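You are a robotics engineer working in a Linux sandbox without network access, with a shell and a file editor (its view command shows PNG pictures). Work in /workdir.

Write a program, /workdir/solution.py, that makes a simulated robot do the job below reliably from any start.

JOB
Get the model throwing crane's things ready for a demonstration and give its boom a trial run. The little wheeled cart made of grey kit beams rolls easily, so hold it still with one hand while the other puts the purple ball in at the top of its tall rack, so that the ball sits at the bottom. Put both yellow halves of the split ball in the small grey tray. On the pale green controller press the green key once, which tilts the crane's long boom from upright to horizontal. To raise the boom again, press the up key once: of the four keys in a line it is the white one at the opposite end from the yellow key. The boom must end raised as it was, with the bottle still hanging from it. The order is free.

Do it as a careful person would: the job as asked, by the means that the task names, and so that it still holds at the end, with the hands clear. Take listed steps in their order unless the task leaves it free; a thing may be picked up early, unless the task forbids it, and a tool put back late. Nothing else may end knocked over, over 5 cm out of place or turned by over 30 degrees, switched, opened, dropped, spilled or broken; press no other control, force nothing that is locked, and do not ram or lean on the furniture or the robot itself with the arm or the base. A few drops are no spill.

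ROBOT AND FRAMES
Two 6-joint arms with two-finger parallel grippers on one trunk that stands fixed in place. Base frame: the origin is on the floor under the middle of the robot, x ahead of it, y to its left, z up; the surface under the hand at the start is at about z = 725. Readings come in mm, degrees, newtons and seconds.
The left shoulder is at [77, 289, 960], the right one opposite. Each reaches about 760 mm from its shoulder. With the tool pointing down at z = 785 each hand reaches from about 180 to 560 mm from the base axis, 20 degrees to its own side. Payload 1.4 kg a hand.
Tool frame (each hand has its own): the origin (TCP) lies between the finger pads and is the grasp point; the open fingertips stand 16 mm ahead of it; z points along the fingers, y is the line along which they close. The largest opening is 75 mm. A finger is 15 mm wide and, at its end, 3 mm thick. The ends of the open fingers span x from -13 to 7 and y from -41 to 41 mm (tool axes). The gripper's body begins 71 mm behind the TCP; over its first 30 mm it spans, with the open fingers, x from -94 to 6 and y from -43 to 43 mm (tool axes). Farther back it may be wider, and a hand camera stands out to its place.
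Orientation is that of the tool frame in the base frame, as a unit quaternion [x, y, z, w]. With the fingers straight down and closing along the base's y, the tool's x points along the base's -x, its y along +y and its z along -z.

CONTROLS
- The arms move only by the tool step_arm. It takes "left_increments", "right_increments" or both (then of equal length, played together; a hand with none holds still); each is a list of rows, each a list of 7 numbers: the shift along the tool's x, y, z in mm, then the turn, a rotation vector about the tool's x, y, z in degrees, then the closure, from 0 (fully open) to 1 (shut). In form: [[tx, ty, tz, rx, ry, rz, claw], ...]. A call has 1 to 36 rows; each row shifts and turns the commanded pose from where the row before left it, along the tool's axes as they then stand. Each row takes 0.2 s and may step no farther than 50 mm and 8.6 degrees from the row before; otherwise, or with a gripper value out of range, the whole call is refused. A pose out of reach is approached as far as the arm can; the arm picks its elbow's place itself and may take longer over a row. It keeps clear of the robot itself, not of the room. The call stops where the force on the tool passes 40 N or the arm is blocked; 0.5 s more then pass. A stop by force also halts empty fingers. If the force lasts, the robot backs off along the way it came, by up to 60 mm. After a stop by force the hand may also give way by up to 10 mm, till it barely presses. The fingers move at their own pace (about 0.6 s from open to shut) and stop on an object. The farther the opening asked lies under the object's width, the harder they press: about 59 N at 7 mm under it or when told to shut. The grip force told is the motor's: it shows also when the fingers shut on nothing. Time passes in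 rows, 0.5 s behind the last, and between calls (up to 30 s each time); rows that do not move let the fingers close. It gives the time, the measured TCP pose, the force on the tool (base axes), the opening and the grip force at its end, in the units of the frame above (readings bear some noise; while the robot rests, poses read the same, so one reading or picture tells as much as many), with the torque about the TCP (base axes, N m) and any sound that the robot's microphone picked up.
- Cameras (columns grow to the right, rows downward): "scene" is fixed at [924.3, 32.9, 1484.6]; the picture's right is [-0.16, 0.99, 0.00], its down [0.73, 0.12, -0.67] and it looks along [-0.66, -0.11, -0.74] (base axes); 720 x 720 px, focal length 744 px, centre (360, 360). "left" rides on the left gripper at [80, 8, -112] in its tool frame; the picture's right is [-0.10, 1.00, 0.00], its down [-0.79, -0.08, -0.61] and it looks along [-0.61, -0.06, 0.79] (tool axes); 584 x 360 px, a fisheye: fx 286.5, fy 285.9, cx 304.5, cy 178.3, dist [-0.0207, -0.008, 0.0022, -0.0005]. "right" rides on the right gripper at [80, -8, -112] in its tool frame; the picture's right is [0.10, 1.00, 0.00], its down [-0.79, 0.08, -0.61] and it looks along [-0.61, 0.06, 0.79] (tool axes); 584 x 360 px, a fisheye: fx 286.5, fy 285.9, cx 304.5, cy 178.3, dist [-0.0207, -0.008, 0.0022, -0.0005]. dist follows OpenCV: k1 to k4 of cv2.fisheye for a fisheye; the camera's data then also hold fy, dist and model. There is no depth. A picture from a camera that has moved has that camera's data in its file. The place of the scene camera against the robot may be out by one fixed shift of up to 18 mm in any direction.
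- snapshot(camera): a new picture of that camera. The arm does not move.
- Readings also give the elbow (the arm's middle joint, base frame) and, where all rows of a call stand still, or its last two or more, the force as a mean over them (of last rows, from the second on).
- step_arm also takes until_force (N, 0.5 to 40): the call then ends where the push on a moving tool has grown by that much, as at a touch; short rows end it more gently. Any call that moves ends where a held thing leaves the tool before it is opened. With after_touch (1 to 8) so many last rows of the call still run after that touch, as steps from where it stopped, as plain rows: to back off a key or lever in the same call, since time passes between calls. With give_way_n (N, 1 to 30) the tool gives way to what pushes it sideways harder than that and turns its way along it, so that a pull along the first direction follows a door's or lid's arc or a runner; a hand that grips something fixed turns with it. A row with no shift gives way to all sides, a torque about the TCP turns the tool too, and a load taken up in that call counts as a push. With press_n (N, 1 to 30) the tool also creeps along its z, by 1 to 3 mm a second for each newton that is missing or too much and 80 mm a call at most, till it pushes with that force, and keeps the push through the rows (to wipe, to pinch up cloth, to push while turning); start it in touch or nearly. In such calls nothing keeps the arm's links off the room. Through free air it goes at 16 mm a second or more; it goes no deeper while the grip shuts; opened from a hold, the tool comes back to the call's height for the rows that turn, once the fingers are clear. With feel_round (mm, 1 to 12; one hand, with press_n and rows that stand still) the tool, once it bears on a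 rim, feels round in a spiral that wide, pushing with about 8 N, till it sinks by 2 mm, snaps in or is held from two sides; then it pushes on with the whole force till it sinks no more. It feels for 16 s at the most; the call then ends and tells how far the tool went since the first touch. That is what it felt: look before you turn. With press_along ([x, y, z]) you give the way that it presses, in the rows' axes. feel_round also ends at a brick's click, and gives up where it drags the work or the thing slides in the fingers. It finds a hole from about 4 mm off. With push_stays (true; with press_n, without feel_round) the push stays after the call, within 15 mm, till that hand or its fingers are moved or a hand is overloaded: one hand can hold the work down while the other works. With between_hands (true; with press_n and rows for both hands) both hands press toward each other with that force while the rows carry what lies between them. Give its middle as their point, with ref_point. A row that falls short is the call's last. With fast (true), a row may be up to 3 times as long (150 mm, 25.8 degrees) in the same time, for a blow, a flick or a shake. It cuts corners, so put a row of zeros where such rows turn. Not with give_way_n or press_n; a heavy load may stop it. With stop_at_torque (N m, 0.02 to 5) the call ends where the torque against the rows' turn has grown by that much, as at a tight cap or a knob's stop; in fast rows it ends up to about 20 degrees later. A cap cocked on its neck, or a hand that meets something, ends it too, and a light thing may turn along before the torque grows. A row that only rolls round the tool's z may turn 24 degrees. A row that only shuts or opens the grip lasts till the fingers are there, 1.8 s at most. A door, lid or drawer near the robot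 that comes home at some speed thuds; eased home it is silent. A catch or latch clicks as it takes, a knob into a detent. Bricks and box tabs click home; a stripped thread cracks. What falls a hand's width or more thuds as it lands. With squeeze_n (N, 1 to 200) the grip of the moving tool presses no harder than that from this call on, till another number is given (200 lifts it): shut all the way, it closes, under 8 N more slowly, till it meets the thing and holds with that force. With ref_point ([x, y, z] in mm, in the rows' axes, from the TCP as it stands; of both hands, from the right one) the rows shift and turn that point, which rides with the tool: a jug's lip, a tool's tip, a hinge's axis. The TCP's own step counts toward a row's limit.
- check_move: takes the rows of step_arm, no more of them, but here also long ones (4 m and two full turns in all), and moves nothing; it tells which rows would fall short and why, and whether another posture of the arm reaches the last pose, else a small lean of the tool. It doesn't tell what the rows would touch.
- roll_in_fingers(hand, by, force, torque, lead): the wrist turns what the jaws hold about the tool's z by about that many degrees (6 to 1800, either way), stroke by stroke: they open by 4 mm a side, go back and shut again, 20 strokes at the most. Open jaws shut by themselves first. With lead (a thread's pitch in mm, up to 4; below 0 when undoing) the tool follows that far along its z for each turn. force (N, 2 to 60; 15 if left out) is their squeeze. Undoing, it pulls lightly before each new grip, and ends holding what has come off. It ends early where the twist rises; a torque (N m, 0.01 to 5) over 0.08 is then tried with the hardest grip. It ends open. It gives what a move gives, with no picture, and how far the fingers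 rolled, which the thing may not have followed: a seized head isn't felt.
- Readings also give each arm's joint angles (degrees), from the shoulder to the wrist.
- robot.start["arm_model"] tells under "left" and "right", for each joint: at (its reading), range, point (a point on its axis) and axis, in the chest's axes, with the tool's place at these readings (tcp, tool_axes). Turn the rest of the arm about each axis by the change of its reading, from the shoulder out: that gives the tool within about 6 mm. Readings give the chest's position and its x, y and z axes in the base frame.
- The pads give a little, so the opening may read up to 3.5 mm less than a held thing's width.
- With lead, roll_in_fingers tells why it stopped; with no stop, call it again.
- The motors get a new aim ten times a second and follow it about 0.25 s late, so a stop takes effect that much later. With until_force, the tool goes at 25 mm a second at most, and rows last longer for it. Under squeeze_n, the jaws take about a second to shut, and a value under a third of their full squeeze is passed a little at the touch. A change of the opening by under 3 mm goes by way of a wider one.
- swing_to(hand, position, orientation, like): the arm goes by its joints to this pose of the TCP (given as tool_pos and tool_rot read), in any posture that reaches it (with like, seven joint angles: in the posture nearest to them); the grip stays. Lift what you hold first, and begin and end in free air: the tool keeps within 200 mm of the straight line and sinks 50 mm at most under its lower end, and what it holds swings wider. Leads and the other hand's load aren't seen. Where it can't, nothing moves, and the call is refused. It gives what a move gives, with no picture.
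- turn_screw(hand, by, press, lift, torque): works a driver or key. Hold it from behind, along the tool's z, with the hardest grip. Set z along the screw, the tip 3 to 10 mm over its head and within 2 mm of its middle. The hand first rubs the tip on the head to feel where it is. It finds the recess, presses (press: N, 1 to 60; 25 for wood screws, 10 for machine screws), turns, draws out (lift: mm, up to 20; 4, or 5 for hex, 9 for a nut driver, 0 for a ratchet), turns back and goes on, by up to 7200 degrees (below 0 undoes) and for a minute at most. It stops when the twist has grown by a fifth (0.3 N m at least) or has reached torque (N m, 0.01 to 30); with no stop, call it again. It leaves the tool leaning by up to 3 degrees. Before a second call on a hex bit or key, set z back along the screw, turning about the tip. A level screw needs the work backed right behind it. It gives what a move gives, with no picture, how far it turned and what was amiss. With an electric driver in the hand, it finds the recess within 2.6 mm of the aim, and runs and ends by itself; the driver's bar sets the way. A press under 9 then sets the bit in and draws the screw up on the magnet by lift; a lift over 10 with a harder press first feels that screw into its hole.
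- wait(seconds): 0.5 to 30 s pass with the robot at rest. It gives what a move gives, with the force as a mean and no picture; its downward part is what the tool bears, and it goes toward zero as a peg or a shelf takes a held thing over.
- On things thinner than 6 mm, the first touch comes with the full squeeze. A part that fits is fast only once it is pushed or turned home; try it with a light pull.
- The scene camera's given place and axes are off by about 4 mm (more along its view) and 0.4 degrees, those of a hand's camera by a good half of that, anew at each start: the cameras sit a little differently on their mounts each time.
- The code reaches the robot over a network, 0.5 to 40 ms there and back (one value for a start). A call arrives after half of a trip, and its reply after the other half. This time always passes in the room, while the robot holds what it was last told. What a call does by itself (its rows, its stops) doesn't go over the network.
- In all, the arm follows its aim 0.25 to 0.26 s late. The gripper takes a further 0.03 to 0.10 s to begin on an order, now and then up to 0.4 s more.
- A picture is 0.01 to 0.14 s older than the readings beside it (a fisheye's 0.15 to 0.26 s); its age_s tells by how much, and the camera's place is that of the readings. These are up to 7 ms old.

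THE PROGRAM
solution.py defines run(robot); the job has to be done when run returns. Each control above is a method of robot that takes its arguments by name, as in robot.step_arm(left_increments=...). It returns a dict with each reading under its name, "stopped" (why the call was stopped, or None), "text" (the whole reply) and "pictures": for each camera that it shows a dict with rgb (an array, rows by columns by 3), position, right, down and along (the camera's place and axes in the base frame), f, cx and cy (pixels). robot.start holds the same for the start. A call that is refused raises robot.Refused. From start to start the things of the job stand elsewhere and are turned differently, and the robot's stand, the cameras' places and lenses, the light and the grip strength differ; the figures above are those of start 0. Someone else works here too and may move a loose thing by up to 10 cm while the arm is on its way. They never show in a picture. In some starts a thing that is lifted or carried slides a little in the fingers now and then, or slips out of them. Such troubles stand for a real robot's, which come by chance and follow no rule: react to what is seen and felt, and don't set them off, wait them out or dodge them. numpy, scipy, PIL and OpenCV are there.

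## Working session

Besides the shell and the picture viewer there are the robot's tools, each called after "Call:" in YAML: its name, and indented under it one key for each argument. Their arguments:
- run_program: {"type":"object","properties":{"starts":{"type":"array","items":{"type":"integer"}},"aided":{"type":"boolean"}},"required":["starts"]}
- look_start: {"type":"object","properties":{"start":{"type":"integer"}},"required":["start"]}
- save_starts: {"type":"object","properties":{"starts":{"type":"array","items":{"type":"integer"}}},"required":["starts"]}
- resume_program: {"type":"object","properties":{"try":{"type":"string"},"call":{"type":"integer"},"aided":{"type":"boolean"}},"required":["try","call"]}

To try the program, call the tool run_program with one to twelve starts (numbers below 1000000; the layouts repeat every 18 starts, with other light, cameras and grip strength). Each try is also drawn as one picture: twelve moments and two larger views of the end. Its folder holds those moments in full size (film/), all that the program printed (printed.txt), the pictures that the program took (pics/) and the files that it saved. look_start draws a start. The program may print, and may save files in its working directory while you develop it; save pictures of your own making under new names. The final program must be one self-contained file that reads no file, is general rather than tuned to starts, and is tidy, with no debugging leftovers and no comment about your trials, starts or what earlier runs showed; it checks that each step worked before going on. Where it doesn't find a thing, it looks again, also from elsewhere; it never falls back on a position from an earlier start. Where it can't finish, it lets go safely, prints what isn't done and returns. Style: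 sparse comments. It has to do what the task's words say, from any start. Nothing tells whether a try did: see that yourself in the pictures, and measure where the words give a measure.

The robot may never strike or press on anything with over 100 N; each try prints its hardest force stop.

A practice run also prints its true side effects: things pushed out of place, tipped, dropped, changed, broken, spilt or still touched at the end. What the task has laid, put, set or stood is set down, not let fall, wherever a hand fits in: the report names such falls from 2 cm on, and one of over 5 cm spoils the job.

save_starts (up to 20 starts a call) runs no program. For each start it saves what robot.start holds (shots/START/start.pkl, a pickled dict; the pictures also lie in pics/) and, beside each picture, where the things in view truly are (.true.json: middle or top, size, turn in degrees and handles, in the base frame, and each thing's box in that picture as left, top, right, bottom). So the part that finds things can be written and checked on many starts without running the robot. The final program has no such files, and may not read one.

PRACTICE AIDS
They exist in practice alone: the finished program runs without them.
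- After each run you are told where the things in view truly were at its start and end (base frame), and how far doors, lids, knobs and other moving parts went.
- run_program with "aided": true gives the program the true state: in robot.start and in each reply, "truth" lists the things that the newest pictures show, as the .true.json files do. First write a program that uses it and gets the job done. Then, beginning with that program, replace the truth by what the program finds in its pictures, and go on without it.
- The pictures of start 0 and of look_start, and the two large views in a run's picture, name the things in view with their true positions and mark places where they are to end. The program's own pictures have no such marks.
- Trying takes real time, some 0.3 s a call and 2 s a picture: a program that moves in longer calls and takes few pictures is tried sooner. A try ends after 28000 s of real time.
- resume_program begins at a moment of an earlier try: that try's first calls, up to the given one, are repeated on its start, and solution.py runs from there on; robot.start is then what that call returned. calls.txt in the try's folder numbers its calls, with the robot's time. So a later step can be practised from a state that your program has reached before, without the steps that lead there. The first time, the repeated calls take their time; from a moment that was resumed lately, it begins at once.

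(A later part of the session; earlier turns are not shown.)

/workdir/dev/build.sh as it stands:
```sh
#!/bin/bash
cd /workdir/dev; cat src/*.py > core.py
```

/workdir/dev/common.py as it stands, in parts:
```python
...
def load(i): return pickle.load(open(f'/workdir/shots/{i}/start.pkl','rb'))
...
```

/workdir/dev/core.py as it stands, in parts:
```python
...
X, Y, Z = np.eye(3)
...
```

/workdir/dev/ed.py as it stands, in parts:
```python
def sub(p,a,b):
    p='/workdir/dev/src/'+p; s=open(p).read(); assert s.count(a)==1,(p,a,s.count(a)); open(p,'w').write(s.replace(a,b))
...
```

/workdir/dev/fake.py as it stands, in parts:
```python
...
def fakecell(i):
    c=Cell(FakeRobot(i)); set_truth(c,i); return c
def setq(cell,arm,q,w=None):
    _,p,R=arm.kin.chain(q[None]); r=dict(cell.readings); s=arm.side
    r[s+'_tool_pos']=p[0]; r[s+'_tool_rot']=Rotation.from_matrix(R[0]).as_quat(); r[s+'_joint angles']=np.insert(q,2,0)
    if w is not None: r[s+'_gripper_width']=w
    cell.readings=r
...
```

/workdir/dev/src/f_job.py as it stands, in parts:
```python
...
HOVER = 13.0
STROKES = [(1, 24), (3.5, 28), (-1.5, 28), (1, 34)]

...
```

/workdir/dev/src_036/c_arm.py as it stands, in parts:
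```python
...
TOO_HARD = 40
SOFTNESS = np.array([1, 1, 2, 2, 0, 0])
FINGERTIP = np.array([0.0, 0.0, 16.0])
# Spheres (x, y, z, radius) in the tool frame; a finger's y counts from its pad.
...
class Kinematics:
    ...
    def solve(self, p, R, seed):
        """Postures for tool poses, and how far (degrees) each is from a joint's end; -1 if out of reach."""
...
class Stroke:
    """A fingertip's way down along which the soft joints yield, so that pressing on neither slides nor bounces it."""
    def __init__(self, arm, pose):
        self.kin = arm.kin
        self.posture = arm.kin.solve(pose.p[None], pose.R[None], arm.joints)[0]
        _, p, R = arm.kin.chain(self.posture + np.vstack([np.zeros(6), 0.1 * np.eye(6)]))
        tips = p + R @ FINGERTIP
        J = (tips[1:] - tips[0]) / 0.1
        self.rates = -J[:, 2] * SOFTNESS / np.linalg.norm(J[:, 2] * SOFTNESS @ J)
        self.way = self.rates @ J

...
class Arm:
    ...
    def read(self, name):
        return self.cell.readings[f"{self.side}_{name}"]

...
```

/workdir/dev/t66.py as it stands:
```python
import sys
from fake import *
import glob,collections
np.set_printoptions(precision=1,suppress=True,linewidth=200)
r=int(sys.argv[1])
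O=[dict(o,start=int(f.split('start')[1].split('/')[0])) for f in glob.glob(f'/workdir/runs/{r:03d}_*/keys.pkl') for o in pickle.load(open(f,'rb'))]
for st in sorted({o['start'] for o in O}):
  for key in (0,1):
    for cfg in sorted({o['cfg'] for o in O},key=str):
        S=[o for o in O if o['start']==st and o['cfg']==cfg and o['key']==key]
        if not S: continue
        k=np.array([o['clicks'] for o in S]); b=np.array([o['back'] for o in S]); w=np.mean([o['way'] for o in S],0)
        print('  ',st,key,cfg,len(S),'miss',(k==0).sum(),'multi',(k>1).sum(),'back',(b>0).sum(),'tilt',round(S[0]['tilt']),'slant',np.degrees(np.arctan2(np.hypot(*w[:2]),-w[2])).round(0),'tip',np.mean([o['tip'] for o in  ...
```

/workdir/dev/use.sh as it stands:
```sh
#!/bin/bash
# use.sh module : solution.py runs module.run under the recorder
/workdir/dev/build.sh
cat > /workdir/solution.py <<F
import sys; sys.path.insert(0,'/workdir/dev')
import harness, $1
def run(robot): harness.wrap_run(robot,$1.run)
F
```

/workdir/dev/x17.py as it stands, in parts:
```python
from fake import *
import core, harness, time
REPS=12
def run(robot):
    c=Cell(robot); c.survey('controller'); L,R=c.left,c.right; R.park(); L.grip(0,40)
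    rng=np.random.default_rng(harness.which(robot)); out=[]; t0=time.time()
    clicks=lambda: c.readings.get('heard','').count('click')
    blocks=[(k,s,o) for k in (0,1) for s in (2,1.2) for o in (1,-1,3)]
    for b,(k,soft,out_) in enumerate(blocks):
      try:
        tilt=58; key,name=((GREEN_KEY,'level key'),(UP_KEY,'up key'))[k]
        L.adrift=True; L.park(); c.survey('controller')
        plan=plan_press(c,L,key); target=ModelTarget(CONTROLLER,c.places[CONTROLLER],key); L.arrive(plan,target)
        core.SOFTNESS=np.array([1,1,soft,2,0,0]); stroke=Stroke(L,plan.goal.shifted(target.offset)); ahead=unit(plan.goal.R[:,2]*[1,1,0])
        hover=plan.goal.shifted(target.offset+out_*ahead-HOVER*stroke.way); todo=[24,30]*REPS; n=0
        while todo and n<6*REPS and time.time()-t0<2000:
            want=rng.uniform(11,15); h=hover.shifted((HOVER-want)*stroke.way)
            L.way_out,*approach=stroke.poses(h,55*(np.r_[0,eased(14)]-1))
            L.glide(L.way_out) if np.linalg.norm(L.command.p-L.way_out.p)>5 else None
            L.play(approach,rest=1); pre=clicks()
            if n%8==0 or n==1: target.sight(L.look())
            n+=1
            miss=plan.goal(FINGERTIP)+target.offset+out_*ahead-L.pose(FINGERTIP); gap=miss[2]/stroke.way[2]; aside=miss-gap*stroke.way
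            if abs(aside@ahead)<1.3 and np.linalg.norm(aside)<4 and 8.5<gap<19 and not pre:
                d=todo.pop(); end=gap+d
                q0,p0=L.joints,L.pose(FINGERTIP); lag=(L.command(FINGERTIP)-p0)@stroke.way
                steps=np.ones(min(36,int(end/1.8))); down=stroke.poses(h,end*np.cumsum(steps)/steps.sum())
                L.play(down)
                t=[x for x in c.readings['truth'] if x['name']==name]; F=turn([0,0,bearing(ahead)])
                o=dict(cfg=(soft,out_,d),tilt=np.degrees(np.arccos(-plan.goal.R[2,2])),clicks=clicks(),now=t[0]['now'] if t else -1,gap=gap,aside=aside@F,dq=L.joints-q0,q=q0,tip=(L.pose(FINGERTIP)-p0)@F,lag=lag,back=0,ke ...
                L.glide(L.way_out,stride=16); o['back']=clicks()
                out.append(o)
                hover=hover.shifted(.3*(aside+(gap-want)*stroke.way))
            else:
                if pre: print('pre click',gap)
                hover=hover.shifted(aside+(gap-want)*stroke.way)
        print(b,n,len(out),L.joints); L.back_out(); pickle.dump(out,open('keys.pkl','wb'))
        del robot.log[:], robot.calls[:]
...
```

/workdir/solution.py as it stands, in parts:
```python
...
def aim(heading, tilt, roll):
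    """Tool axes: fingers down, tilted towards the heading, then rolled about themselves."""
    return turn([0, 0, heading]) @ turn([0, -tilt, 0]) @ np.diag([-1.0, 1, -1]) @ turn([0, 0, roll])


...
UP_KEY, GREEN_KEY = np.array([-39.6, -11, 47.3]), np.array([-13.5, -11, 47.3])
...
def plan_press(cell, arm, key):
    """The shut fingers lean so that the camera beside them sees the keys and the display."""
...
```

```bash
cd /workdir/dev; cat > t68.py <<'E'
from fake import *
import glob
np.set_printoptions(precision=2,suppress=True,linewidth=200)
def get(r): return [dict(o,start=int(f.split('start')[1].split('/')[0])) for f in glob.glob(f'/workdir/runs/{r:03d}_*/keys.pkl') for o in pickle.load(open(f,'rb'))]
O=get(38)
F=lambda o: np.r_[o['gap'],o['lag'],o['aside'][:2],o['dq'][1:4],o['tip'],o['now']]
print('gap lag aside2 dq3 tip3 now')
for w in (2,1.2):
    S=[o for o in O if o['cfg'][0]==w]; X=np.array([F(o) for o in S]); m=np.array([o['clicks']>1 for o in S]); b=np.array([o['back']>0 for o in S])
    print(w,'mean',X.mean(0)); print('   sd ',X.std(0)); print('   z multi',m.sum(),(X[m].mean(0)-X.mean(0))/X.std(0)*np.sqrt(m.sum()))
    if b.any(): print('   z back',b.sum(),(X[b].mean(0)-X.mean(0))/X.std(0)*np.sqrt(b.sum()))
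O=get(35)
for st in (312,313,304,323):
  for w in (1.7,2.4):
    S=[o for o in O if o['cfg'][0]==w and o['start']==st and o['key']==0]; X=np.array([F(o) for o in S]); print(st,w,X.mean(0))
E
python t68.py
sed -e 's/blocks=.*/blocks=[(k,*cfg) for k in (0,0) for cfg in [[(1,2,58),(0.4,2,58),(1,2,52),(1,1,58)][i] for i in rng.permutation(4)]]/' -e 's/for b,(k,soft,out_) in/for b,(k,soft,wrist,tilt) in/' -e 's/tilt=58; key/out_=1; key/' -e 's/plan=plan_press(c,L,key)/plan=x15.plan2(c,L,key,tilt)/' -e 's/\[1,1,soft,2,0,0\]/[1,1,soft,wrist,0,0]/' -e 's/todo=\[24,30\]\*REPS/todo=[27]*REPS/' -e 's/REPS=12/REPS=16/' -e 's/n<6\*REPS/n<3*REPS/' -e 's/<2000/<1700/' -e 's/cfg=(soft,out_,d)/cfg=(soft,wrist,tilt)/' -e 's/import core, harness, time/import core, harness, time, x15/' -e 's/^      try:$/      if time.time()-t0>1650: break\n      try:/' x17.py > x18.py; python -c "import x18"; diff x17.py x18.py | grep '^>' ; ./use.sh x18
```

```text
gap lag aside2 dq3 tip3 now
2 mean [ 13.     9.4    0.29  -0.64   0.64   1.61  -1.6   -7.5    1.03 -10.98   1.86]
   sd  [1.8  1.81 0.65 1.07 0.14 0.23 0.36 1.27 0.83 1.79 0.21]
   z multi 17 [ 0.26 -1.58  0.1   1.02 -0.04  0.22  0.36  0.02  0.68 -0.1  -0.66]
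   z back 9 [ 1.05  1.   -0.15  0.33  0.97  1.08 -1.16 -0.8  -0.96 -0.94  1.  ]
1.2 mean [ 13.44  10.95   0.34  -0.68   0.93   1.1   -1.33  -6.37   0.96 -11.77   1.89]
   sd  [1.77 1.88 0.62 1.03 0.13 0.26 0.39 1.22 0.67 1.66 0.18]
   z multi 7 [ 1.76  0.5  -0.94  1.33 -0.07  0.57  0.98 -1.74  0.37 -1.64  1.41]
312 1.7 [ 13.25   9.02   0.46  -1.1    0.8    1.39  -1.2   -7.33   1.46 -12.41   1.98]
312 2.4 [ 12.84   7.97  -0.47  -0.43   0.74   1.39  -1.24  -7.13   1.39 -11.81   1.98]
313 1.7 [ 12.9    8.54   0.01  -0.79   0.91   1.2   -1.14  -5.83   3.06 -13.05   1.99]
313 2.4 [ 12.43   6.89  -0.17  -0.29   0.67   1.54  -1.27  -6.77   3.35 -12.53   1.98]
304 1.7 [ 12.87  10.03  -0.13  -1.03   0.81   1.03  -1.16  -5.16   1.39 -11.65   1.97]
304 2.4 [ 12.77   6.2    0.22  -0.58   0.51   1.72  -1.57  -6.98   1.44 -11.43   1.97]
323 1.7 [ 12.83  12.61   0.59   0.9    0.65   1.3   -1.14  -6.59   1.3  -11.63   1.98]
323 2.4 [ 12.99   7.71  -0.38  -0.18   0.61   1.52  -1.37  -6.8    1.99 -11.72   1.93]
> import core, harness, time, x15
> REPS=16
>     blocks=[(k,*cfg) for k in (0,0) for cfg in [[(1,2,58),(0.4,2,58),(1,2,52),(1,1,58)][i] for i in rng.permutation(4)]]
>     for b,(k,soft,wrist,tilt) in enumerate(blocks):
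>       if time.time()-t0>1650: break
>         out_=1; key,name=((GREEN_KEY,'level key'),(UP_KEY,'up key'))[k]
>         plan=x15.plan2(c,L,key,tilt); target=ModelTarget(CONTROLLER,c.places[CONTROLLER],key); L.arrive(plan,target)
>         core.SOFTNESS=np.array([1,1,soft,wrist,0,0]); stroke=Stroke(L,plan.goal.shifted(target.offset)); ahead=unit(plan.goal.R[:,2]*[1,1,0])
>         hover=plan.goal.shifted(target.offset+out_*ahead-HOVER*stroke.way); todo=[27]*REPS; n=0
>         while todo and n<3*REPS and time.time()-t0<1700:
>                 o=dict(cfg=(soft,wrist,tilt),tilt=np.degrees(np.arccos(-plan.goal.R[2,2])),clicks=clicks(),now=t[0]['now'] if t else -1,gap=gap,aside=aside@F,dq=L.joints-q0,q=q0,tip=(L.pose(FINGERTIP)-p0)@F,lag=lag,back=0,key=k,at=t[0]['centre'] if t else None,way=stroke.way@F)
```

```bash
cd /workdir/dev; sed -i -e 's/todo=\[27\]\*REPS/todo=[1.8,3.0]*(REPS\/\/2)/' -e 's/d=todo.pop(); end=gap+d/v=todo.pop(); end=gap+28/' -e 's/int(end\/1.8)/int(end\/v)/' -e 's/cfg=(soft,wrist,tilt)/cfg=(soft,wrist,tilt,v)/' x18.py; python -c "import x18"; grep -n "todo\|cfg=" x18.py | cut -c1-200
```

```text
16:        hover=plan.goal.shifted(target.offset+out_*ahead-HOVER*stroke.way); todo=[1.8,3.0]*(REPS//2); n=0
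17:        while todo and n<3*REPS and time.time()-t0<1700:
26:                v=todo.pop(); end=gap+28
31:                o=dict(cfg=(soft,wrist,tilt,v),tilt=np.degrees(np.arccos(-plan.goal.R[2,2])),clicks=clicks(),now=t[0]['now'] if t else -1,gap=gap,aside=aside@F,dq=L.joints-q0,q=q0,tip=(L.pose(FINGE
```

Call:
run_program:
  starts: [318,336,1002,12,30]
  aided: true

```text
start 318: the program ran to its end; ended at 1597 s after 539 calls; force stops 0; side effects: none; picture: runs/039_start318/film.png
truly, at the start (base frame, mm): ball cart middle [355.0, -54.0, 834.0], turned -126.0 degrees; plastic ball middle [496.0, -134.0, 751.0], turned -160.0 degrees; cart ball rack top [344.0, -54.0, 770.0], turned -126.0 degrees; half of a split ball middle [511.0, 254.0, 738.0], turned -155.0 degrees; grey scrap tray top [450.0, 158.0, 728.0], turned -54.0 degrees; half of a split ball middle [502.0, 35.0, 738.0], turned -135.0 degrees; level key middle [639.0, 100.0, 770.0], slid to -0.0 (shut 0.0, open 2.0); up key middle [652.0, 123.0, 770.0], slid to -0.0 (shut 0.0, open 2.0); ball gate middle [320.0, -32.0, 781.0], turned to 0.0 degrees (shut 0.0, open 95.0); cart lamp key middle [401.0, -87.0, 796.0], slid to -0.0 (shut 0.0, open 2.0); cart front wheel middle [328.0, 31.0, 736.0], turned to 0.0 degrees (shut 0.0, open 360.0); cart front wheel middle [266.0, -55.0, 736.0], turned to 0.0 degrees (shut 0.0, open 360.0); cart wheel middle [344.0, -129.0, 753.0], turned to 0.0 degrees (shut 0.0, open 360.0); scrap tray middle [450.0, 158.0, 742.0], turned -54.0 degrees; cart wheel middle [423.0, -21.0, 753.0], turned to 0.0 degrees (shut 0.0, open 360.0); printer front flap middle [280.0, -385.0, 935.0], turned to -0.0 degrees (shut 0.0, open 88.0)
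truly, at the end (base frame, mm): ball cart middle [355.0, -54.0, 834.0], turned -126.0 degrees; plastic ball middle [496.0, -134.0, 751.0], turned -160.0 degrees; cart ball rack top [344.0, -54.0, 770.0], turned -126.0 degrees; half of a split ball middle [511.0, 254.0, 738.0], turned -155.0 degrees; grey scrap tray top [450.0, 158.0, 728.0], turned -54.0 degrees; half of a split ball middle [502.0, 35.0, 738.0], turned -135.0 degrees; level key middle [640.0, 101.0, 770.0], slid to -0.0 (shut 0.0, open 2.0); up key middle [652.0, 124.0, 770.0], slid to -0.0 (shut 0.0, open 2.0); arm key middle [627.0, 77.0, 770.0], slid to -0.0 (shut 0.0, open 2.0); controller power key middle [680.0, 108.0, 770.0], slid to -0.0 (shut 0.0, open 2.0); crane controller middle [643.0, 82.0, 747.0], turned -119.0 degrees; catch motor cable middle [697.0, -1.0, 731.0]; winch motor cable middle [627.0, 223.0, 744.0]; boom catch middle [773.0, 168.0, 787.0], turned to -0.0 degrees (shut 0.0, open 20.0); winch motor pinion middle [682.0, 240.0, 775.0], turned to 1058.3 degrees (shut 0.0, open 360.0); angle sensor cable middle [586.0, 254.0, 810.0]
truly, parts that move: level key slides from 0 (shut) to 2 (open) mm: -0 at the start, -0 to 2 on the way, -0 at the end; up key slides from 0 (shut) to 2 (open) mm: -0 at the start, -0 to -0 on the way, -0 at the end; ball gate turns from 0 (shut) to 95 (open) degrees: 0 at the start, 0 to 0 on the way, 0 at the end; cart lamp key slides from 0 (shut) to 2 (open) mm: -0 at the start, -0 to -0 on the way, -0 at the end; cart front wheel turns from 0 (shut) to 360 (open) degrees: 0 at the start, 0 to 0 on the way, 0 at the end; cart front wheel turns from 0 (shut) to 360 (open) degrees: 0 at the start, 0 to 0 on the way, 0 at the end; cart wheel turns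 from 0 (shut) to 360 (open) degrees: 0 at the start, 0 to 0 on the way, 0 at the end; cart wheel turns from 0 (shut) to 360 (open) degrees: 0 at the start, 0 to 0 on the way, 0 at the end
 !! 60 None ['heard: click']
  !! 63 None ['heard: click']
  !! 68 None ['heard: click']
7 20 128 [ 23.8  58.1  93.4 -34.2  94.2 -86.3]
128
real 1354

start 336: the program ran to its end; ended at 1588 s after 534 calls; force stops 0; side effects: none; picture: runs/039_start336/film.png
truly, at the start (base frame, mm): ball cart middle [355.0, -54.0, 834.0], turned -126.0 degrees; plastic ball middle [496.0, -134.0, 751.0], turned -160.0 degrees; cart ball rack top [344.0, -54.0, 770.0], turned -126.0 degrees; half of a split ball middle [511.0, 254.0, 738.0], turned -155.0 degrees; grey scrap tray top [450.0, 158.0, 728.0], turned -54.0 degrees; half of a split ball middle [502.0, 35.0, 738.0], turned -135.0 degrees; level key middle [640.0, 100.0, 770.0], slid to -0.0 (shut 0.0, open 2.0); up key middle [652.0, 123.0, 770.0], slid to -0.0 (shut 0.0, open 2.0); cart lamp key middle [401.0, -87.0, 796.0], slid to -0.0 (shut 0.0, open 2.0); ball gate middle [320.0, -33.0, 781.0], turned to 0.0 degrees (shut 0.0, open 95.0); cart wheel middle [344.0, -129.0, 753.0], turned to 0.0 degrees (shut 0.0, open 360.0); cart front wheel middle [266.0, -55.0, 736.0], turned to 0.0 degrees (shut 0.0, open 360.0); scrap tray middle [450.0, 158.0, 742.0], turned -54.0 degrees; cart wheel middle [423.0, -21.0, 753.0], turned to 0.0 degrees (shut 0.0, open 360.0); cart front wheel middle [328.0, 31.0, 736.0], turned to 0.0 degrees (shut 0.0, open 360.0); printer front flap middle [279.0, -385.0, 935.0], turned to -0.0 degrees (shut 0.0, open 88.0)
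truly, at the end (base frame, mm): ball cart middle [355.0, -54.0, 834.0], turned -126.0 degrees; plastic ball middle [496.0, -134.0, 751.0], turned -160.0 degrees; cart ball rack top [344.0, -54.0, 770.0], turned -126.0 degrees; half of a split ball middle [511.0, 254.0, 738.0], turned -155.0 degrees; grey scrap tray top [450.0, 158.0, 728.0], turned -54.0 degrees; half of a split ball middle [502.0, 35.0, 738.0], turned -135.0 degrees; level key middle [640.0, 101.0, 770.0], slid to -0.0 (shut 0.0, open 2.0); up key middle [652.0, 123.0, 770.0], slid to -0.0 (shut 0.0, open 2.0); arm key middle [627.0, 77.0, 770.0], slid to -0.0 (shut 0.0, open 2.0); controller power key middle [680.0, 108.0, 770.0], slid to -0.0 (shut 0.0, open 2.0); crane controller middle [643.0, 82.0, 747.0], turned -119.0 degrees; throw key middle [614.0, 54.0, 770.0], slid to -0.0 (shut 0.0, open 2.0); catch motor cable middle [697.0, -1.0, 731.0]; winch motor cable middle [627.0, 223.0, 744.0]; boom catch middle [773.0, 168.0, 787.0], turned to -0.0 degrees (shut 0.0, open 20.0); winch motor pinion middle [682.0, 239.0, 775.0], turned to 1058.9 degrees (shut 0.0, open 360.0)
truly, parts that move: level key slides from 0 (shut) to 2 (open) mm: -0 at the start, -0 to 2 on the way, -0 at the end; up key slides from 0 (shut) to 2 (open) mm: -0 at the start, -0 to -0 on the way, -0 at the end; cart lamp key slides from 0 (shut) to 2 (open) mm: -0 at the start, -0 to -0 on the way, -0 at the end; ball gate turns from 0 (shut) to 95 (open) degrees: 0 at the start, 0 to 0 on the way, 0 at the end; cart wheel turns from 0 (shut) to 360 (open) degrees: 0 at the start, 0 to 0 on the way, 0 at the end; cart front wheel turns from 0 (shut) to 360 (open) degrees: 0 at the start, 0 to 0 on the way, 0 at the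 end; cart wheel turns from 0 (shut) to 360 (open) degrees: 0 at the start, 0 to 0 on the way, 0 at the end; cart front wheel turns from 0 (shut) to 360 (open) degrees: 0 at the start, 0 to 0 on the way, 0 at the end
 !! 60 None ['heard: click']
  !! 63 None ['heard: click']
  !! 66 None ['heard: click']
7 19 128 [ 23.8  58.7  93.3 -34.5  93.6 -88. ]
128
real 1360

start 1002: the program ran to its end; ended at 1591 s after 539 calls; force stops 0; side effects: none; picture: runs/039_start1002/film.png
truly, at the start (base frame, mm): ball cart middle [355.0, -54.0, 834.0], turned -126.0 degrees; plastic ball middle [496.0, -134.0, 751.0], turned -160.0 degrees; cart ball rack top [344.0, -54.0, 770.0], turned -126.0 degrees; half of a split ball middle [511.0, 254.0, 738.0], turned -155.0 degrees; grey scrap tray top [450.0, 158.0, 728.0], turned -54.0 degrees; half of a split ball middle [502.0, 35.0, 738.0], turned -135.0 degrees; level key middle [640.0, 100.0, 770.0], slid to -0.0 (shut 0.0, open 2.0); up key middle [652.0, 123.0, 770.0], slid to -0.0 (shut 0.0, open 2.0); ball gate middle [320.0, -33.0, 781.0], turned to 0.0 degrees (shut 0.0, open 95.0); cart lamp key middle [401.0, -87.0, 796.0], slid to -0.0 (shut 0.0, open 2.0); cart front wheel middle [266.0, -55.0, 736.0], turned to 0.0 degrees (shut 0.0, open 360.0); scrap tray middle [450.0, 158.0, 742.0], turned -54.0 degrees; cart wheel middle [344.0, -129.0, 753.0], turned to 0.0 degrees (shut 0.0, open 360.0); cart front wheel middle [328.0, 31.0, 736.0], turned to 0.0 degrees (shut 0.0, open 360.0); cart wheel middle [423.0, -21.0, 753.0], turned to 0.0 degrees (shut 0.0, open 360.0); angle sensor cable middle [586.0, 253.0, 810.0]
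truly, at the end (base frame, mm): ball cart middle [355.0, -54.0, 834.0], turned -126.0 degrees; plastic ball middle [496.0, -134.0, 751.0], turned -160.0 degrees; cart ball rack top [344.0, -54.0, 770.0], turned -126.0 degrees; half of a split ball middle [511.0, 254.0, 738.0], turned -155.0 degrees; grey scrap tray top [450.0, 158.0, 728.0], turned -54.0 degrees; half of a split ball middle [502.0, 35.0, 738.0], turned -135.0 degrees; level key middle [640.0, 101.0, 770.0], slid to -0.0 (shut 0.0, open 2.0); up key middle [653.0, 123.0, 770.0], slid to -0.0 (shut 0.0, open 2.0); arm key middle [627.0, 77.0, 770.0], slid to -0.0 (shut 0.0, open 2.0); controller power key middle [681.0, 108.0, 770.0], slid to -0.0 (shut 0.0, open 2.0); throw key middle [614.0, 54.0, 770.0], slid to -0.0 (shut 0.0, open 2.0); crane controller middle [643.0, 82.0, 747.0], turned -119.0 degrees; catch motor cable middle [697.0, -1.0, 731.0]; winch motor cable middle [627.0, 223.0, 744.0]; boom catch middle [773.0, 168.0, 787.0], turned to -0.0 degrees (shut 0.0, open 20.0); winch motor pinion middle [682.0, 239.0, 775.0], turned to 1058.4 degrees (shut 0.0, open 360.0)
truly, parts that move: level key slides from 0 (shut) to 2 (open) mm: -0 at the start, -0 to 2 on the way, -0 at the end; up key slides from 0 (shut) to 2 (open) mm: -0 at the start, -0 to -0 on the way, -0 at the end; ball gate turns from 0 (shut) to 95 (open) degrees: 0 at the start, 0 to 0 on the way, 0 at the end; cart lamp key slides from 0 (shut) to 2 (open) mm: -0 at the start, -0 to -0 on the way, -0 at the end; cart front wheel turns from 0 (shut) to 360 (open) degrees: 0 at the start, 0 to 0 on the way, 0 at the end; cart wheel turns from 0 (shut) to 360 (open) degrees: 0 at the start, 0 to 0 on the way, 0 at the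 end; cart front wheel turns from 0 (shut) to 360 (open) degrees: 0 at the start, 0 to 0 on the way, 0 at the end; cart wheel turns from 0 (shut) to 360 (open) degrees: 0 at the start, 0 to 0 on the way, 0 at the end
7  -9.  -15.1] [0.8 2.6 1.3]
  !! 62 None ['heard: click']
  !! 65 None ['heard: click']
7 19 128 [ 24.2  58.4  92.3 -33.1  94.9 -87.2]
128
real 1318

start 12: the program ran to its end; ended at 1390 s after 475 calls; force stops 0; side effects: none; picture: runs/039_start12/film.png
truly, at the start (base frame, mm): ball cart middle [355.0, -54.0, 834.0], turned -126.0 degrees; plastic ball middle [496.0, -134.0, 751.0], turned -160.0 degrees; cart ball rack top [344.0, -54.0, 770.0], turned -126.0 degrees; half of a split ball middle [511.0, 254.0, 738.0], turned -155.0 degrees; grey scrap tray top [450.0, 158.0, 728.0], turned -54.0 degrees; half of a split ball middle [502.0, 35.0, 738.0], turned -135.0 degrees; level key middle [639.0, 100.0, 770.0], slid to -0.0 (shut 0.0, open 2.0); up key middle [652.0, 123.0, 770.0], slid to -0.0 (shut 0.0, open 2.0); cart lamp key middle [401.0, -87.0, 796.0], slid to -0.0 (shut 0.0, open 2.0); ball gate middle [320.0, -32.0, 781.0], turned to 0.0 degrees (shut 0.0, open 95.0); cart wheel middle [344.0, -129.0, 753.0], turned to 0.0 degrees (shut 0.0, open 360.0); cart front wheel middle [266.0, -55.0, 736.0], turned to 0.0 degrees (shut 0.0, open 360.0); cart wheel middle [423.0, -21.0, 753.0], turned to 0.0 degrees (shut 0.0, open 360.0); cart front wheel middle [328.0, 31.0, 736.0], turned to 0.0 degrees (shut 0.0, open 360.0); printer front flap middle [280.0, -385.0, 935.0], turned to -0.0 degrees (shut 0.0, open 88.0); scrap tray middle [450.0, 158.0, 742.0], turned -54.0 degrees
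truly, at the end (base frame, mm): ball cart middle [355.0, -54.0, 834.0], turned -126.0 degrees; plastic ball middle [496.0, -134.0, 751.0], turned -160.0 degrees; cart ball rack top [344.0, -54.0, 770.0], turned -126.0 degrees; half of a split ball middle [511.0, 254.0, 738.0], turned -155.0 degrees; grey scrap tray top [450.0, 158.0, 728.0], turned -54.0 degrees; half of a split ball middle [502.0, 35.0, 738.0], turned -135.0 degrees; level key middle [640.0, 101.0, 770.0], slid to -0.0 (shut 0.0, open 2.0); up key middle [652.0, 124.0, 770.0], slid to -0.0 (shut 0.0, open 2.0); arm key middle [627.0, 77.0, 770.0], slid to -0.0 (shut 0.0, open 2.0); controller power key middle [680.0, 108.0, 770.0], slid to -0.0 (shut 0.0, open 2.0); throw key middle [614.0, 55.0, 770.0], slid to -0.0 (shut 0.0, open 2.0); crane controller middle [643.0, 82.0, 747.0], turned -119.0 degrees; catch motor cable middle [697.0, -1.0, 731.0]; winch motor cable middle [627.0, 223.0, 744.0]; boom catch middle [773.0, 168.0, 787.0], turned to -0.0 degrees (shut 0.0, open 20.0); winch motor pinion middle [682.0, 240.0, 775.0], turned to 1059.1 degrees (shut 0.0, open 360.0)
truly, parts that move: level key slides from 0 (shut) to 2 (open) mm: -0 at the start, -0 to 2 on the way, -0 at the end; up key slides from 0 (shut) to 2 (open) mm: -0 at the start, -0 to -0 on the way, -0 at the end; cart lamp key slides from 0 (shut) to 2 (open) mm: -0 at the start, -0 to -0 on the way, -0 at the end; ball gate turns from 0 (shut) to 95 (open) degrees: 0 at the start, 0 to 0 on the way, 0 at the end; cart wheel turns from 0 (shut) to 360 (open) degrees: 0 at the start, 0 to 0 on the way, 0 at the end; cart front wheel turns from 0 (shut) to 360 (open) degrees: 0 at the start, 0 to 0 on the way, 0 at the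 end; cart wheel turns from 0 (shut) to 360 (open) degrees: 0 at the start, 0 to 0 on the way, 0 at the end; cart front wheel turns from 0 (shut) to 360 (open) degrees: 0 at the start, 0 to 0 on the way, 0 at the end
   sight controller 0.76 [ 12.8  24.7 -13.7] [0.9 2.7 0.5]
  !! 62 None ['heard: click']
7 17 112 [ 23.1  55.9  90.4 -23.1  90.9 -89.2]
112
real 1185

start 30: the program ran to its end; ended at 1580 s after 529 calls; force stops 0; side effects: none; picture: runs/039_start30/film.png
truly, at the start (base frame, mm): ball cart middle [355.0, -54.0, 834.0], turned -126.0 degrees; plastic ball middle [496.0, -134.0, 751.0], turned -160.0 degrees; cart ball rack top [344.0, -54.0, 770.0], turned -126.0 degrees; half of a split ball middle [511.0, 254.0, 738.0], turned -155.0 degrees; grey scrap tray top [450.0, 158.0, 728.0], turned -54.0 degrees; half of a split ball middle [502.0, 35.0, 738.0], turned -135.0 degrees; level key middle [639.0, 100.0, 770.0], slid to -0.0 (shut 0.0, open 2.0); up key middle [652.0, 123.0, 770.0], slid to -0.0 (shut 0.0, open 2.0); cart lamp key middle [401.0, -87.0, 796.0], slid to -0.0 (shut 0.0, open 2.0); ball gate middle [320.0, -32.0, 781.0], turned to 0.0 degrees (shut 0.0, open 95.0); cart wheel middle [344.0, -129.0, 753.0], turned to 0.0 degrees (shut 0.0, open 360.0); cart front wheel middle [266.0, -55.0, 736.0], turned to 0.0 degrees (shut 0.0, open 360.0); cart wheel middle [423.0, -21.0, 753.0], turned to 0.0 degrees (shut 0.0, open 360.0); cart front wheel middle [328.0, 31.0, 736.0], turned to 0.0 degrees (shut 0.0, open 360.0); printer front flap middle [280.0, -385.0, 935.0], turned to -0.0 degrees (shut 0.0, open 88.0); scrap tray middle [450.0, 158.0, 742.0], turned -54.0 degrees
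truly, at the end (base frame, mm): ball cart middle [355.0, -54.0, 834.0], turned -126.0 degrees; plastic ball middle [496.0, -134.0, 751.0], turned -160.0 degrees; cart ball rack top [344.0, -54.0, 770.0], turned -126.0 degrees; half of a split ball middle [511.0, 254.0, 738.0], turned -155.0 degrees; grey scrap tray top [450.0, 158.0, 728.0], turned -54.0 degrees; half of a split ball middle [502.0, 35.0, 738.0], turned -135.0 degrees; level key middle [640.0, 101.0, 770.0], slid to -0.0 (shut 0.0, open 2.0); up key middle [652.0, 124.0, 770.0], slid to -0.0 (shut 0.0, open 2.0); controller power key middle [680.0, 108.0, 770.0], slid to -0.0 (shut 0.0, open 2.0); crane controller middle [643.0, 82.0, 747.0], turned -119.0 degrees; catch motor cable middle [697.0, -1.0, 731.0]; winch motor cable middle [627.0, 223.0, 744.0]; boom catch middle [773.0, 168.0, 787.0], turned to -0.0 degrees (shut 0.0, open 20.0); winch motor pinion middle [682.0, 240.0, 775.0], turned to 1059.1 degrees (shut 0.0, open 360.0); angle sensor cable middle [586.0, 254.0, 810.0]; winch string middle [756.0, 220.0, 805.0]
truly, parts that move: level key slides from 0 (shut) to 2 (open) mm: -0 at the start, -0 to 2 on the way, -0 at the end; up key slides from 0 (shut) to 2 (open) mm: -0 at the start, -0 to -0 on the way, -0 at the end; cart lamp key slides from 0 (shut) to 2 (open) mm: -0 at the start, -0 to -0 on the way, -0 at the end; ball gate turns from 0 (shut) to 95 (open) degrees: 0 at the start, 0 to 0 on the way, 0 at the end; cart wheel turns from 0 (shut) to 360 (open) degrees: 0 at the start, 0 to 0 on the way, 0 at the end; cart front wheel turns from 0 (shut) to 360 (open) degrees: 0 at the start, 0 to 0 on the way, 0 at the end; cart wheel turns from 0 (shut) to 360 (open) degrees: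 0 at the start, 0 to 0 on the way, 0 at the end; cart front wheel turns from 0 (shut) to 360 (open) degrees: 0 at the start, 0 to 0 on the way, 0 at the end
 !! 59 None ['heard: click']
  !! 62 None ['heard: click']
  !! 65 None ['heard: click']
7 19 128 [ 24.3  58.6  92.9 -33.9  94.6 -88.3]
128
real 1352
```

```bash
cd /workdir/dev; cat > t69.py <<'E'
import sys
from fake import *
import glob,collections
np.set_printoptions(precision=1,suppress=True,linewidth=200)
r=int(sys.argv[1])
O=[dict(o,start=int(f.split('start')[1].split('/')[0])) for f in glob.glob(f'/workdir/runs/{r:03d}_*/keys.pkl') for o in pickle.load(open(f,'rb'))]
for cfg in sorted({o['cfg'] for o in O},key=str):
    S=[o for o in O if o['cfg']==cfg]
    k=np.array([o['clicks'] for o in S]); b=np.array([o['back'] for o in S]); w=np.mean([o['way'] for o in S],0)
    print(cfg,len(S),'miss',(k==0).sum(),'multi',(k>1).sum(),'back',(b>0).sum(),'tilt',round(S[0]['tilt']),'slant',np.degrees(np.arctan2(np.hypot(*w[:2]),-w[2])).round(0),'tip',np.mean([o['tip'] for o in S],0),'dq',np.mean([o['dq'] for o in S],0)[1:4],'now',np.percentile([o['now'] for o in S],[0,50]),'lag',np.mean([o['lag'] for o in S]).round(1),dict(collections.Counter(o['start'] for o in S if o['clicks']+o['back']>1)))
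E
python t69.py 39
```

```text
(0.4, 2, 58, 1.8) 72 miss 0 multi 0 back 0 tilt 58 slant 25.0 tip [ -4.2   0.3 -12.1] dq [ 1.3  0.4 -1. ] now [2. 2.] lag 11.2 {}
(0.4, 2, 58, 3.0) 72 miss 0 multi 0 back 0 tilt 58 slant 25.0 tip [ -4.2   0.5 -12.2] dq [ 1.3  0.3 -0.8] now [2. 2.] lag 11.4 {}
(1, 1, 58, 1.8) 80 miss 0 multi 0 back 0 tilt 58 slant 27.0 tip [ -4.6   0.4 -11.7] dq [ 1.3  0.8 -1.8] now [1.9 2. ] lag 9.8 {}
(1, 1, 58, 3.0) 80 miss 0 multi 0 back 0 tilt 58 slant 27.0 tip [ -4.8   0.4 -11.7] dq [ 1.3  0.8 -1.8] now [1.6 2. ] lag 9.9 {}
(1, 2, 52, 1.8) 80 miss 0 multi 1 back 0 tilt 52 slant 29.0 tip [ -5.8   0.1 -12.2] dq [ 1.   0.9 -1.1] now [1.9 2. ] lag 12.1 {1002: 1}
(1, 2, 52, 3.0) 80 miss 0 multi 0 back 0 tilt 52 slant 29.0 tip [ -5.9   0.  -12.3] dq [ 1.   0.9 -1.1] now [1.7 2. ] lag 12.0 {}
(1, 2, 58, 1.8) 80 miss 0 multi 0 back 0 tilt 58 slant 28.0 tip [ -5.3   0.6 -11.7] dq [ 1.1  0.8 -1.1] now [1.8 2. ] lag 11.0 {}
(1, 2, 58, 3.0) 80 miss 0 multi 0 back 0 tilt 58 slant 28.0 tip [ -5.2   0.4 -11.6] dq [ 1.1  0.8 -1.1] now [1.8 2. ] lag 11.1 {}
```

```bash
cd /workdir/dev; cp -r src src_039; python - <<'E'
from ed import sub
sub('c_arm','SOFTNESS = np.array([1, 1, 2, 2, 0, 0])\n','SLANT = 26.5\n') if False else None
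import re
p='src/c_arm.py'; s=open(p).read()
a='SOFTNESS = np.array([1, 1, 2, 2, 0, 0])\n'; assert a in s
s=s.replace(a,'SLANT = np.radians(26.5)\n')
a='''        self.rates = -J[:, 2] * SOFTNESS / np.linalg.norm(J[:, 2] * SOFTNESS @ J)
'''; assert a in s
s=s.replace(a,'''        # The elbow takes the share of the stroke that brings its slant nearest to the wanted one.
        rates = -J[:, 2] * [(1, 1, elbow, 2, 0, 0) for elbow in np.linspace(0.6, 2, 15)]
        rates /= np.linalg.norm(rates @ J, axis=1)[:, None]
        self.rates = rates[np.argmin(np.abs(rates @ J[:, 2] + np.cos(SLANT)))]
''')
open(p,'w').write(s)
p='src/f_job.py'; s=open(p).read()
a='STROKES = [(1, 24), (3.5, 28), (-1.5, 28), (1, 34)]'; assert a in s
s=s.replace(a,'STROKES = [(1, 28), (3.5, 30), (-1.5, 30), (1, 36)]'); open(p,'w').write(s)
E
./build.sh; cat > t70.py <<'E'
from fake import *
np.set_printoptions(precision=3,suppress=True,linewidth=200)
for i in (0,1,6,7,15):
    c=fakecell(i); L,R=c.left,c.right; c.halves=[]
    for b,park in((R,(230,-230,1015)),(L,(230,230,1015))):
        q,_=b.kin.solve(np.array([park],float),aim(0,0,0)[None],b.joints); setq(c,b,q[0])
    for key in (GREEN_KEY,UP_KEY):
        P=plan_press(c,L,key); s=Stroke(L,P.goal); print(i,s.rates,s.way,np.degrees(np.arccos(-s.way[2])).round(1))
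E
python t70.py; ./final.sh; grep -n "SOFTNESS\|DEV" ../solution.py; python -m pyflakes ../solution.py 2>/dev/null; cp -r src src_040
```

```text
0 [-0.     0.049  0.037  0.033 -0.     0.   ] [-0.378  0.233 -0.896] 26.3
0 [ 0.    0.05  0.04  0.03 -0.    0.  ] [-0.38   0.237 -0.894] 26.6
1 [-0.     0.04   0.05   0.024 -0.     0.   ] [-0.354  0.237 -0.905] 25.2
1 [-0.     0.041  0.051  0.023 -0.     0.   ] [-0.353  0.228 -0.908] 24.8
6 [-0.     0.054  0.03   0.039 -0.     0.   ] [-0.406  0.185 -0.895] 26.5
6 [-0.     0.056  0.031  0.037 -0.     0.   ] [-0.403  0.189 -0.895] 26.4
7 [-0.     0.054  0.033  0.035 -0.     0.   ] [-0.354  0.273 -0.895] 26.5
7 [-0.     0.056  0.034  0.032 -0.     0.   ] [-0.355  0.274 -0.894] 26.6
15 [-0.     0.042  0.051  0.024 -0.     0.   ] [-0.341  0.279 -0.898] 26.2
15 [-0.     0.043  0.052  0.023 -0.     0.   ] [-0.344  0.27  -0.899] 25.9
1429 /workdir/solution.py
```

Call:
run_program:
  starts: [1010,1011,1012,1013,1014,1015,1016,1017,1018,1019,1020,1021]

```text
start 1010: the program ran to its end; ended at 312 s after 144 calls; force stops 0; side effects: none; picture: runs/040_start1010/film.png
truly, at the start (base frame, mm): ball cart middle [424.0, -144.0, 834.0], turned -105.0 degrees; plastic ball middle [590.0, -250.0, 751.0], turned -118.0 degrees; cart ball rack top [414.0, -147.0, 770.0], turned -105.0 degrees; half of a split ball middle [542.0, 152.0, 738.0], turned -117.0 degrees; grey scrap tray top [467.0, 42.0, 728.0], turned -135.0 degrees; half of a split ball middle [537.0, -71.0, 738.0], turned -135.0 degrees; level key middle [675.0, -6.0, 770.0], slid to -0.0 (shut 0.0, open 2.0); up key middle [687.0, 17.0, 770.0], slid to -0.0 (shut 0.0, open 2.0); ball gate middle [384.0, -136.0, 781.0], turned to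 0.0 degrees (shut 0.0, open 95.0); cart front wheel middle [341.0, -177.0, 736.0], turned to 0.0 degrees (shut 0.0, open 360.0); cart lamp key middle [479.0, -158.0, 796.0], slid to -0.0 (shut 0.0, open 2.0); cart front wheel middle [369.0, -74.0, 736.0], turned to 0.0 degrees (shut 0.0, open 360.0); cart wheel middle [441.0, -218.0, 753.0], turned to 0.0 degrees (shut 0.0, open 360.0); scrap tray middle [467.0, 42.0, 742.0], turned -135.0 degrees; cart wheel middle [476.0, -88.0, 753.0], turned to 0.0 degrees (shut 0.0, open 360.0); printer front flap middle [315.0, -491.0, 935.0], turned to -0.0 degrees (shut 0.0, open 88.0)
truly, at the end (base frame, mm): ball cart middle [425.0, -145.0, 834.0], turned -104.0 degrees; plastic ball middle [417.0, -148.0, 796.0], turned -8.0 degrees; cart ball rack top [415.0, -148.0, 770.0], turned -104.0 degrees; half of a split ball middle [471.0, 73.0, 742.0], turned -135.0 degrees; grey scrap tray top [463.0, 46.0, 728.0], turned -134.0 degrees; half of a split ball middle [441.0, 26.0, 742.0], turned -119.0 degrees; level key middle [675.0, -6.0, 770.0], slid to -0.0 (shut 0.0, open 2.0); up key middle [687.0, 17.0, 770.0], slid to -0.0 (shut 0.0, open 2.0); printer front flap middle [315.0, -491.0, 935.0], turned to -0.0 degrees (shut 0.0, open 88.0); ball gate middle [384.0, -138.0, 781.0], turned to 0.0 degrees (shut 0.0, open 95.0); cart front wheel middle [342.0, -179.0, 736.0], turned to -2.7 degrees (shut 0.0, open 360.0); cart wheel middle [443.0, -218.0, 753.0], turned to -3.6 degrees (shut 0.0, open 360.0); cart lamp key middle [480.0, -159.0, 796.0], slid to -0.0 (shut 0.0, open 2.0); cart front wheel middle [369.0, -75.0, 736.0], turned to 14.3 degrees (shut 0.0, open 360.0); cart wheel middle [476.0, -88.0, 753.0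], turned to -1.3 degrees (shut 0.0, open 360.0); scrap tray middle [463.0, 46.0, 742.0], turned -134.0 degrees
truly, parts that move: level key slides from 0 (shut) to 2 (open) mm: -0 at the start, -0 to 1.9 on the way, -0 at the end; up key slides from 0 (shut) to 2 (open) mm: -0 at the start, -0 to 2 on the way, -0 at the end; ball gate turns from 0 (shut) to 95 (open) degrees: 0 at the start, 0 to 0 on the way, 0 at the end; cart front wheel turns from 0 (shut) to 360 (open) degrees: 0 at the start, -0.7 to 0 on the way, -0.7 at the end; cart lamp key slides from 0 (shut) to 2 (open) mm: -0 at the start, -0 to -0 on the way, -0 at the end; cart front wheel turns from 0 (shut) to 360 (open) degrees: 0 at the start, -0.6 to 0 on the way, -0.6 at the end; cart wheel turns from 0 (shut) to 360 (open) degrees: 0 at the start, 0 to 0.2 on the way, 0 at the end; cart wheel turns from 0 (shut) to 360 (open) degrees: 0 at the start, -1.3 to 0 on the way, -1.3 at the end
All done.

start 1011: the program ran to its end; ended at 328 s after 150 calls; force stops 0; side effects: none; picture: runs/040_start1011/film.png
truly, at the start (base frame, mm): ball cart middle [347.0, -122.0, 834.0], turned -133.0 degrees; plastic ball middle [513.0, -254.0, 751.0], turned -46.0 degrees; cart ball rack top [337.0, -120.0, 770.0], turned -133.0 degrees; half of a split ball middle [490.0, 193.0, 738.0], turned -107.0 degrees; grey scrap tray top [402.0, 44.0, 728.0], turned 94.0 degrees; half of a split ball middle [503.0, -88.0, 738.0], turned -94.0 degrees; level key middle [640.0, 30.0, 770.0], slid to -0.0 (shut 0.0, open 2.0); up key middle [652.0, 52.0, 770.0], slid to -0.0 (shut 0.0, open 2.0); cart lamp key middle [388.0, -160.0, 796.0], slid to -0.0 (shut 0.0, open 2.0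); ball gate middle [315.0, -96.0, 781.0], turned to 0.0 degrees (shut 0.0, open 95.0); scrap tray middle [402.0, 44.0, 742.0], turned 94.0 degrees; cart wheel middle [327.0, -195.0, 753.0], turned to 0.0 degrees (shut 0.0, open 360.0); cart front wheel middle [331.0, -34.0, 736.0], turned to 0.0 degrees (shut 0.0, open 360.0); cart front wheel middle [258.0, -112.0, 736.0], turned to 0.0 degrees (shut 0.0, open 360.0); cart wheel middle [419.0, -97.0, 753.0], turned to 0.0 degrees (shut 0.0, open 360.0); angle sensor cable middle [586.0, 183.0, 810.0]
truly, at the end (base frame, mm): ball cart middle [343.0, -120.0, 834.0], turned -132.0 degrees; plastic ball middle [331.0, -115.0, 796.0], turned 20.0 degrees; half of a split ball middle [396.0, 13.0, 742.0], turned 179.0 degrees; grey scrap tray top [396.0, 41.0, 728.0], turned 94.0 degrees; half of a split ball middle [390.0, 75.0, 742.0], turned -9.0 degrees; level key middle [639.0, 30.0, 770.0], slid to -0.0 (shut 0.0, open 2.0); up key middle [652.0, 52.0, 770.0], slid to -0.0 (shut 0.0, open 2.0); printer front flap middle [280.0, -456.0, 935.0], turned to -0.0 degrees (shut 0.0, open 88.0); cart lamp key middle [385.0, -158.0, 796.0], slid to -0.0 (shut 0.0, open 2.0); ball gate middle [310.0, -95.0, 781.0], turned to -0.0 degrees (shut 0.0, open 95.0); cart wheel middle [325.0, -194.0, 753.0], turned to 4.5 degrees (shut 0.0, open 360.0); cart front wheel middle [254.0, -113.0, 736.0], turned to 19.1 degrees (shut 0.0, open 360.0); cart wheel middle [414.0, -94.0, 753.0], turned to 10.9 degrees (shut 0.0, open 360.0); cart front wheel middle [325.0, -33.0, 736.0], turned to 26.4 degrees (shut 0.0, open 360.0); scrap tray middle [396.0, 41.0, 742.0], turned 94.0 degrees; printer paper drawer middle [373.0, -506.0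, 776.0], slid to 0.0 (shut 0.0, open 310.0)
truly, parts that move: level key slides from 0 (shut) to 2 (open) mm: -0 at the start, -0 to 2 on the way, -0 at the end; up key slides from 0 (shut) to 2 (open) mm: -0 at the start, -0 to 2 on the way, -0 at the end; cart lamp key slides from 0 (shut) to 2 (open) mm: -0 at the start, -0 to -0 on the way, -0 at the end; ball gate turns from 0 (shut) to 95 (open) degrees: 0 at the start, 0 to 0 on the way, -0 at the end; cart wheel turns from 0 (shut) to 360 (open) degrees: 0 at the start, -0.5 to 0 on the way, -0.1 at the end; cart front wheel turns from 0 (shut) to 360 (open) degrees: 0 at the start, -0.6 to 0.9 on the way, 0.9 at the end; cart front wheel turns from 0 (shut) to 360 (open) degrees: 0 at the start, -0.9 to 0.8 on the way, 0.8 at the end; cart wheel turns from 0 (shut) to 360 (open) degrees: 0 at the start, -0.3 to 0 on the way, -0 at the end
All done.

start 1012: the program ran to its end; ended at 352 s after 169 calls; force stops 0; side effects: none; picture: runs/040_start1012/film.png
truly, at the start (base frame, mm): ball cart middle [389.0, -108.0, 834.0], turned -105.0 degrees; plastic ball middle [544.0, -268.0, 751.0], turned -145.0 degrees; cart ball rack top [379.0, -112.0, 770.0], turned -105.0 degrees; half of a split ball middle [518.0, 191.0, 738.0], turned -32.0 degrees; grey scrap tray top [461.0, 93.0, 728.0], turned -43.0 degrees; half of a split ball middle [502.0, -35.0, 738.0], turned -135.0 degrees; level key middle [640.0, 30.0, 770.0], slid to -0.0 (shut 0.0, open 2.0); up key middle [652.0, 52.0, 770.0], slid to -0.0 (shut 0.0, open 2.0); ball gate middle [348.0, -101.0, 781.0], turned to 0.0 degrees (shut 0.0, open 95.0); cart lamp key middle [443.0, -123.0, 796.0], slid to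 -0.0 (shut 0.0, open 2.0); cart front wheel middle [306.0, -142.0, 736.0], turned to 0.0 degrees (shut 0.0, open 360.0); cart wheel middle [406.0, -182.0, 753.0], turned to 0.0 degrees (shut 0.0, open 360.0); scrap tray middle [461.0, 93.0, 742.0], turned -43.0 degrees; cart front wheel middle [334.0, -38.0, 736.0], turned to 0.0 degrees (shut 0.0, open 360.0); printer front flap middle [279.0, -456.0, 935.0], turned to -0.0 degrees (shut 0.0, open 88.0); cart wheel middle [440.0, -53.0, 753.0], turned to 0.0 degrees (shut 0.0, open 360.0)
truly, at the end (base frame, mm): ball cart middle [389.0, -112.0, 834.0], turned -101.0 degrees; plastic ball middle [378.0, -117.0, 796.0], turned -45.0 degrees; cart ball rack top [380.0, -116.0, 770.0], turned -101.0 degrees; half of a split ball middle [473.0, 65.0, 742.0], turned -45.0 degrees; grey scrap tray top [459.0, 91.0, 728.0], turned -41.0 degrees; half of a split ball middle [425.0, 111.0, 742.0], turned -34.0 degrees; level key middle [640.0, 30.0, 770.0], slid to -0.0 (shut 0.0, open 2.0); up key middle [652.0, 52.0, 770.0], slid to -0.0 (shut 0.0, open 2.0); printer front flap middle [279.0, -456.0, 935.0], turned to -0.0 degrees (shut 0.0, open 88.0); ball gate middle [349.0, -107.0, 781.0], turned to 0.0 degrees (shut 0.0, open 95.0); cart front wheel middle [309.0, -151.0, 736.0], turned to -7.5 degrees (shut 0.0, open 360.0); cart wheel middle [412.0, -184.0, 753.0], turned to -12.5 degrees (shut 0.0, open 360.0); cart lamp key middle [445.0, -123.0, 796.0], slid to -0.0 (shut 0.0, open 2.0); cart front wheel middle [329.0, -46.0, 736.0], turned to 13.9 degrees (shut 0.0, open 360.0); cart wheel middle [437.0, -53.0, 753.0], turned to 4.6 degrees (shut 0.0, open 360.0); scrap tray middle [459.0, 91.0, 742.0],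 turned -41.0 degrees
truly, parts that move: level key slides from 0 (shut) to 2 (open) mm: -0 at the start, -0 to 2 on the way, -0 at the end; up key slides from 0 (shut) to 2 (open) mm: -0 at the start, -0 to 2 on the way, -0 at the end; ball gate turns from 0 (shut) to 95 (open) degrees: 0 at the start, 0 to 0 on the way, 0 at the end; cart lamp key slides from 0 (shut) to 2 (open) mm: -0 at the start, -0 to -0 on the way, -0 at the end; cart front wheel turns from 0 (shut) to 360 (open) degrees: 0 at the start, 0 to 0 on the way, 0 at the end; cart wheel turns from 0 (shut) to 360 (open) degrees: 0 at the start, 0 to 0 on the way, 0 at the end; cart front wheel turns from 0 (shut) to 360 (open) degrees: 0 at the start, 0 to 0 on the way, 0 at the end; printer front flap turns from 0 (shut) to 88 (open) degrees: -0 at the start, -0 to -0 on the way, -0 at the end
clear_halves: the half has shifted
All done.

start 1013: the program ran to its end; ended at 314 s after 144 calls; force stops 0; side effects: none; picture: runs/040_start1013/film.png
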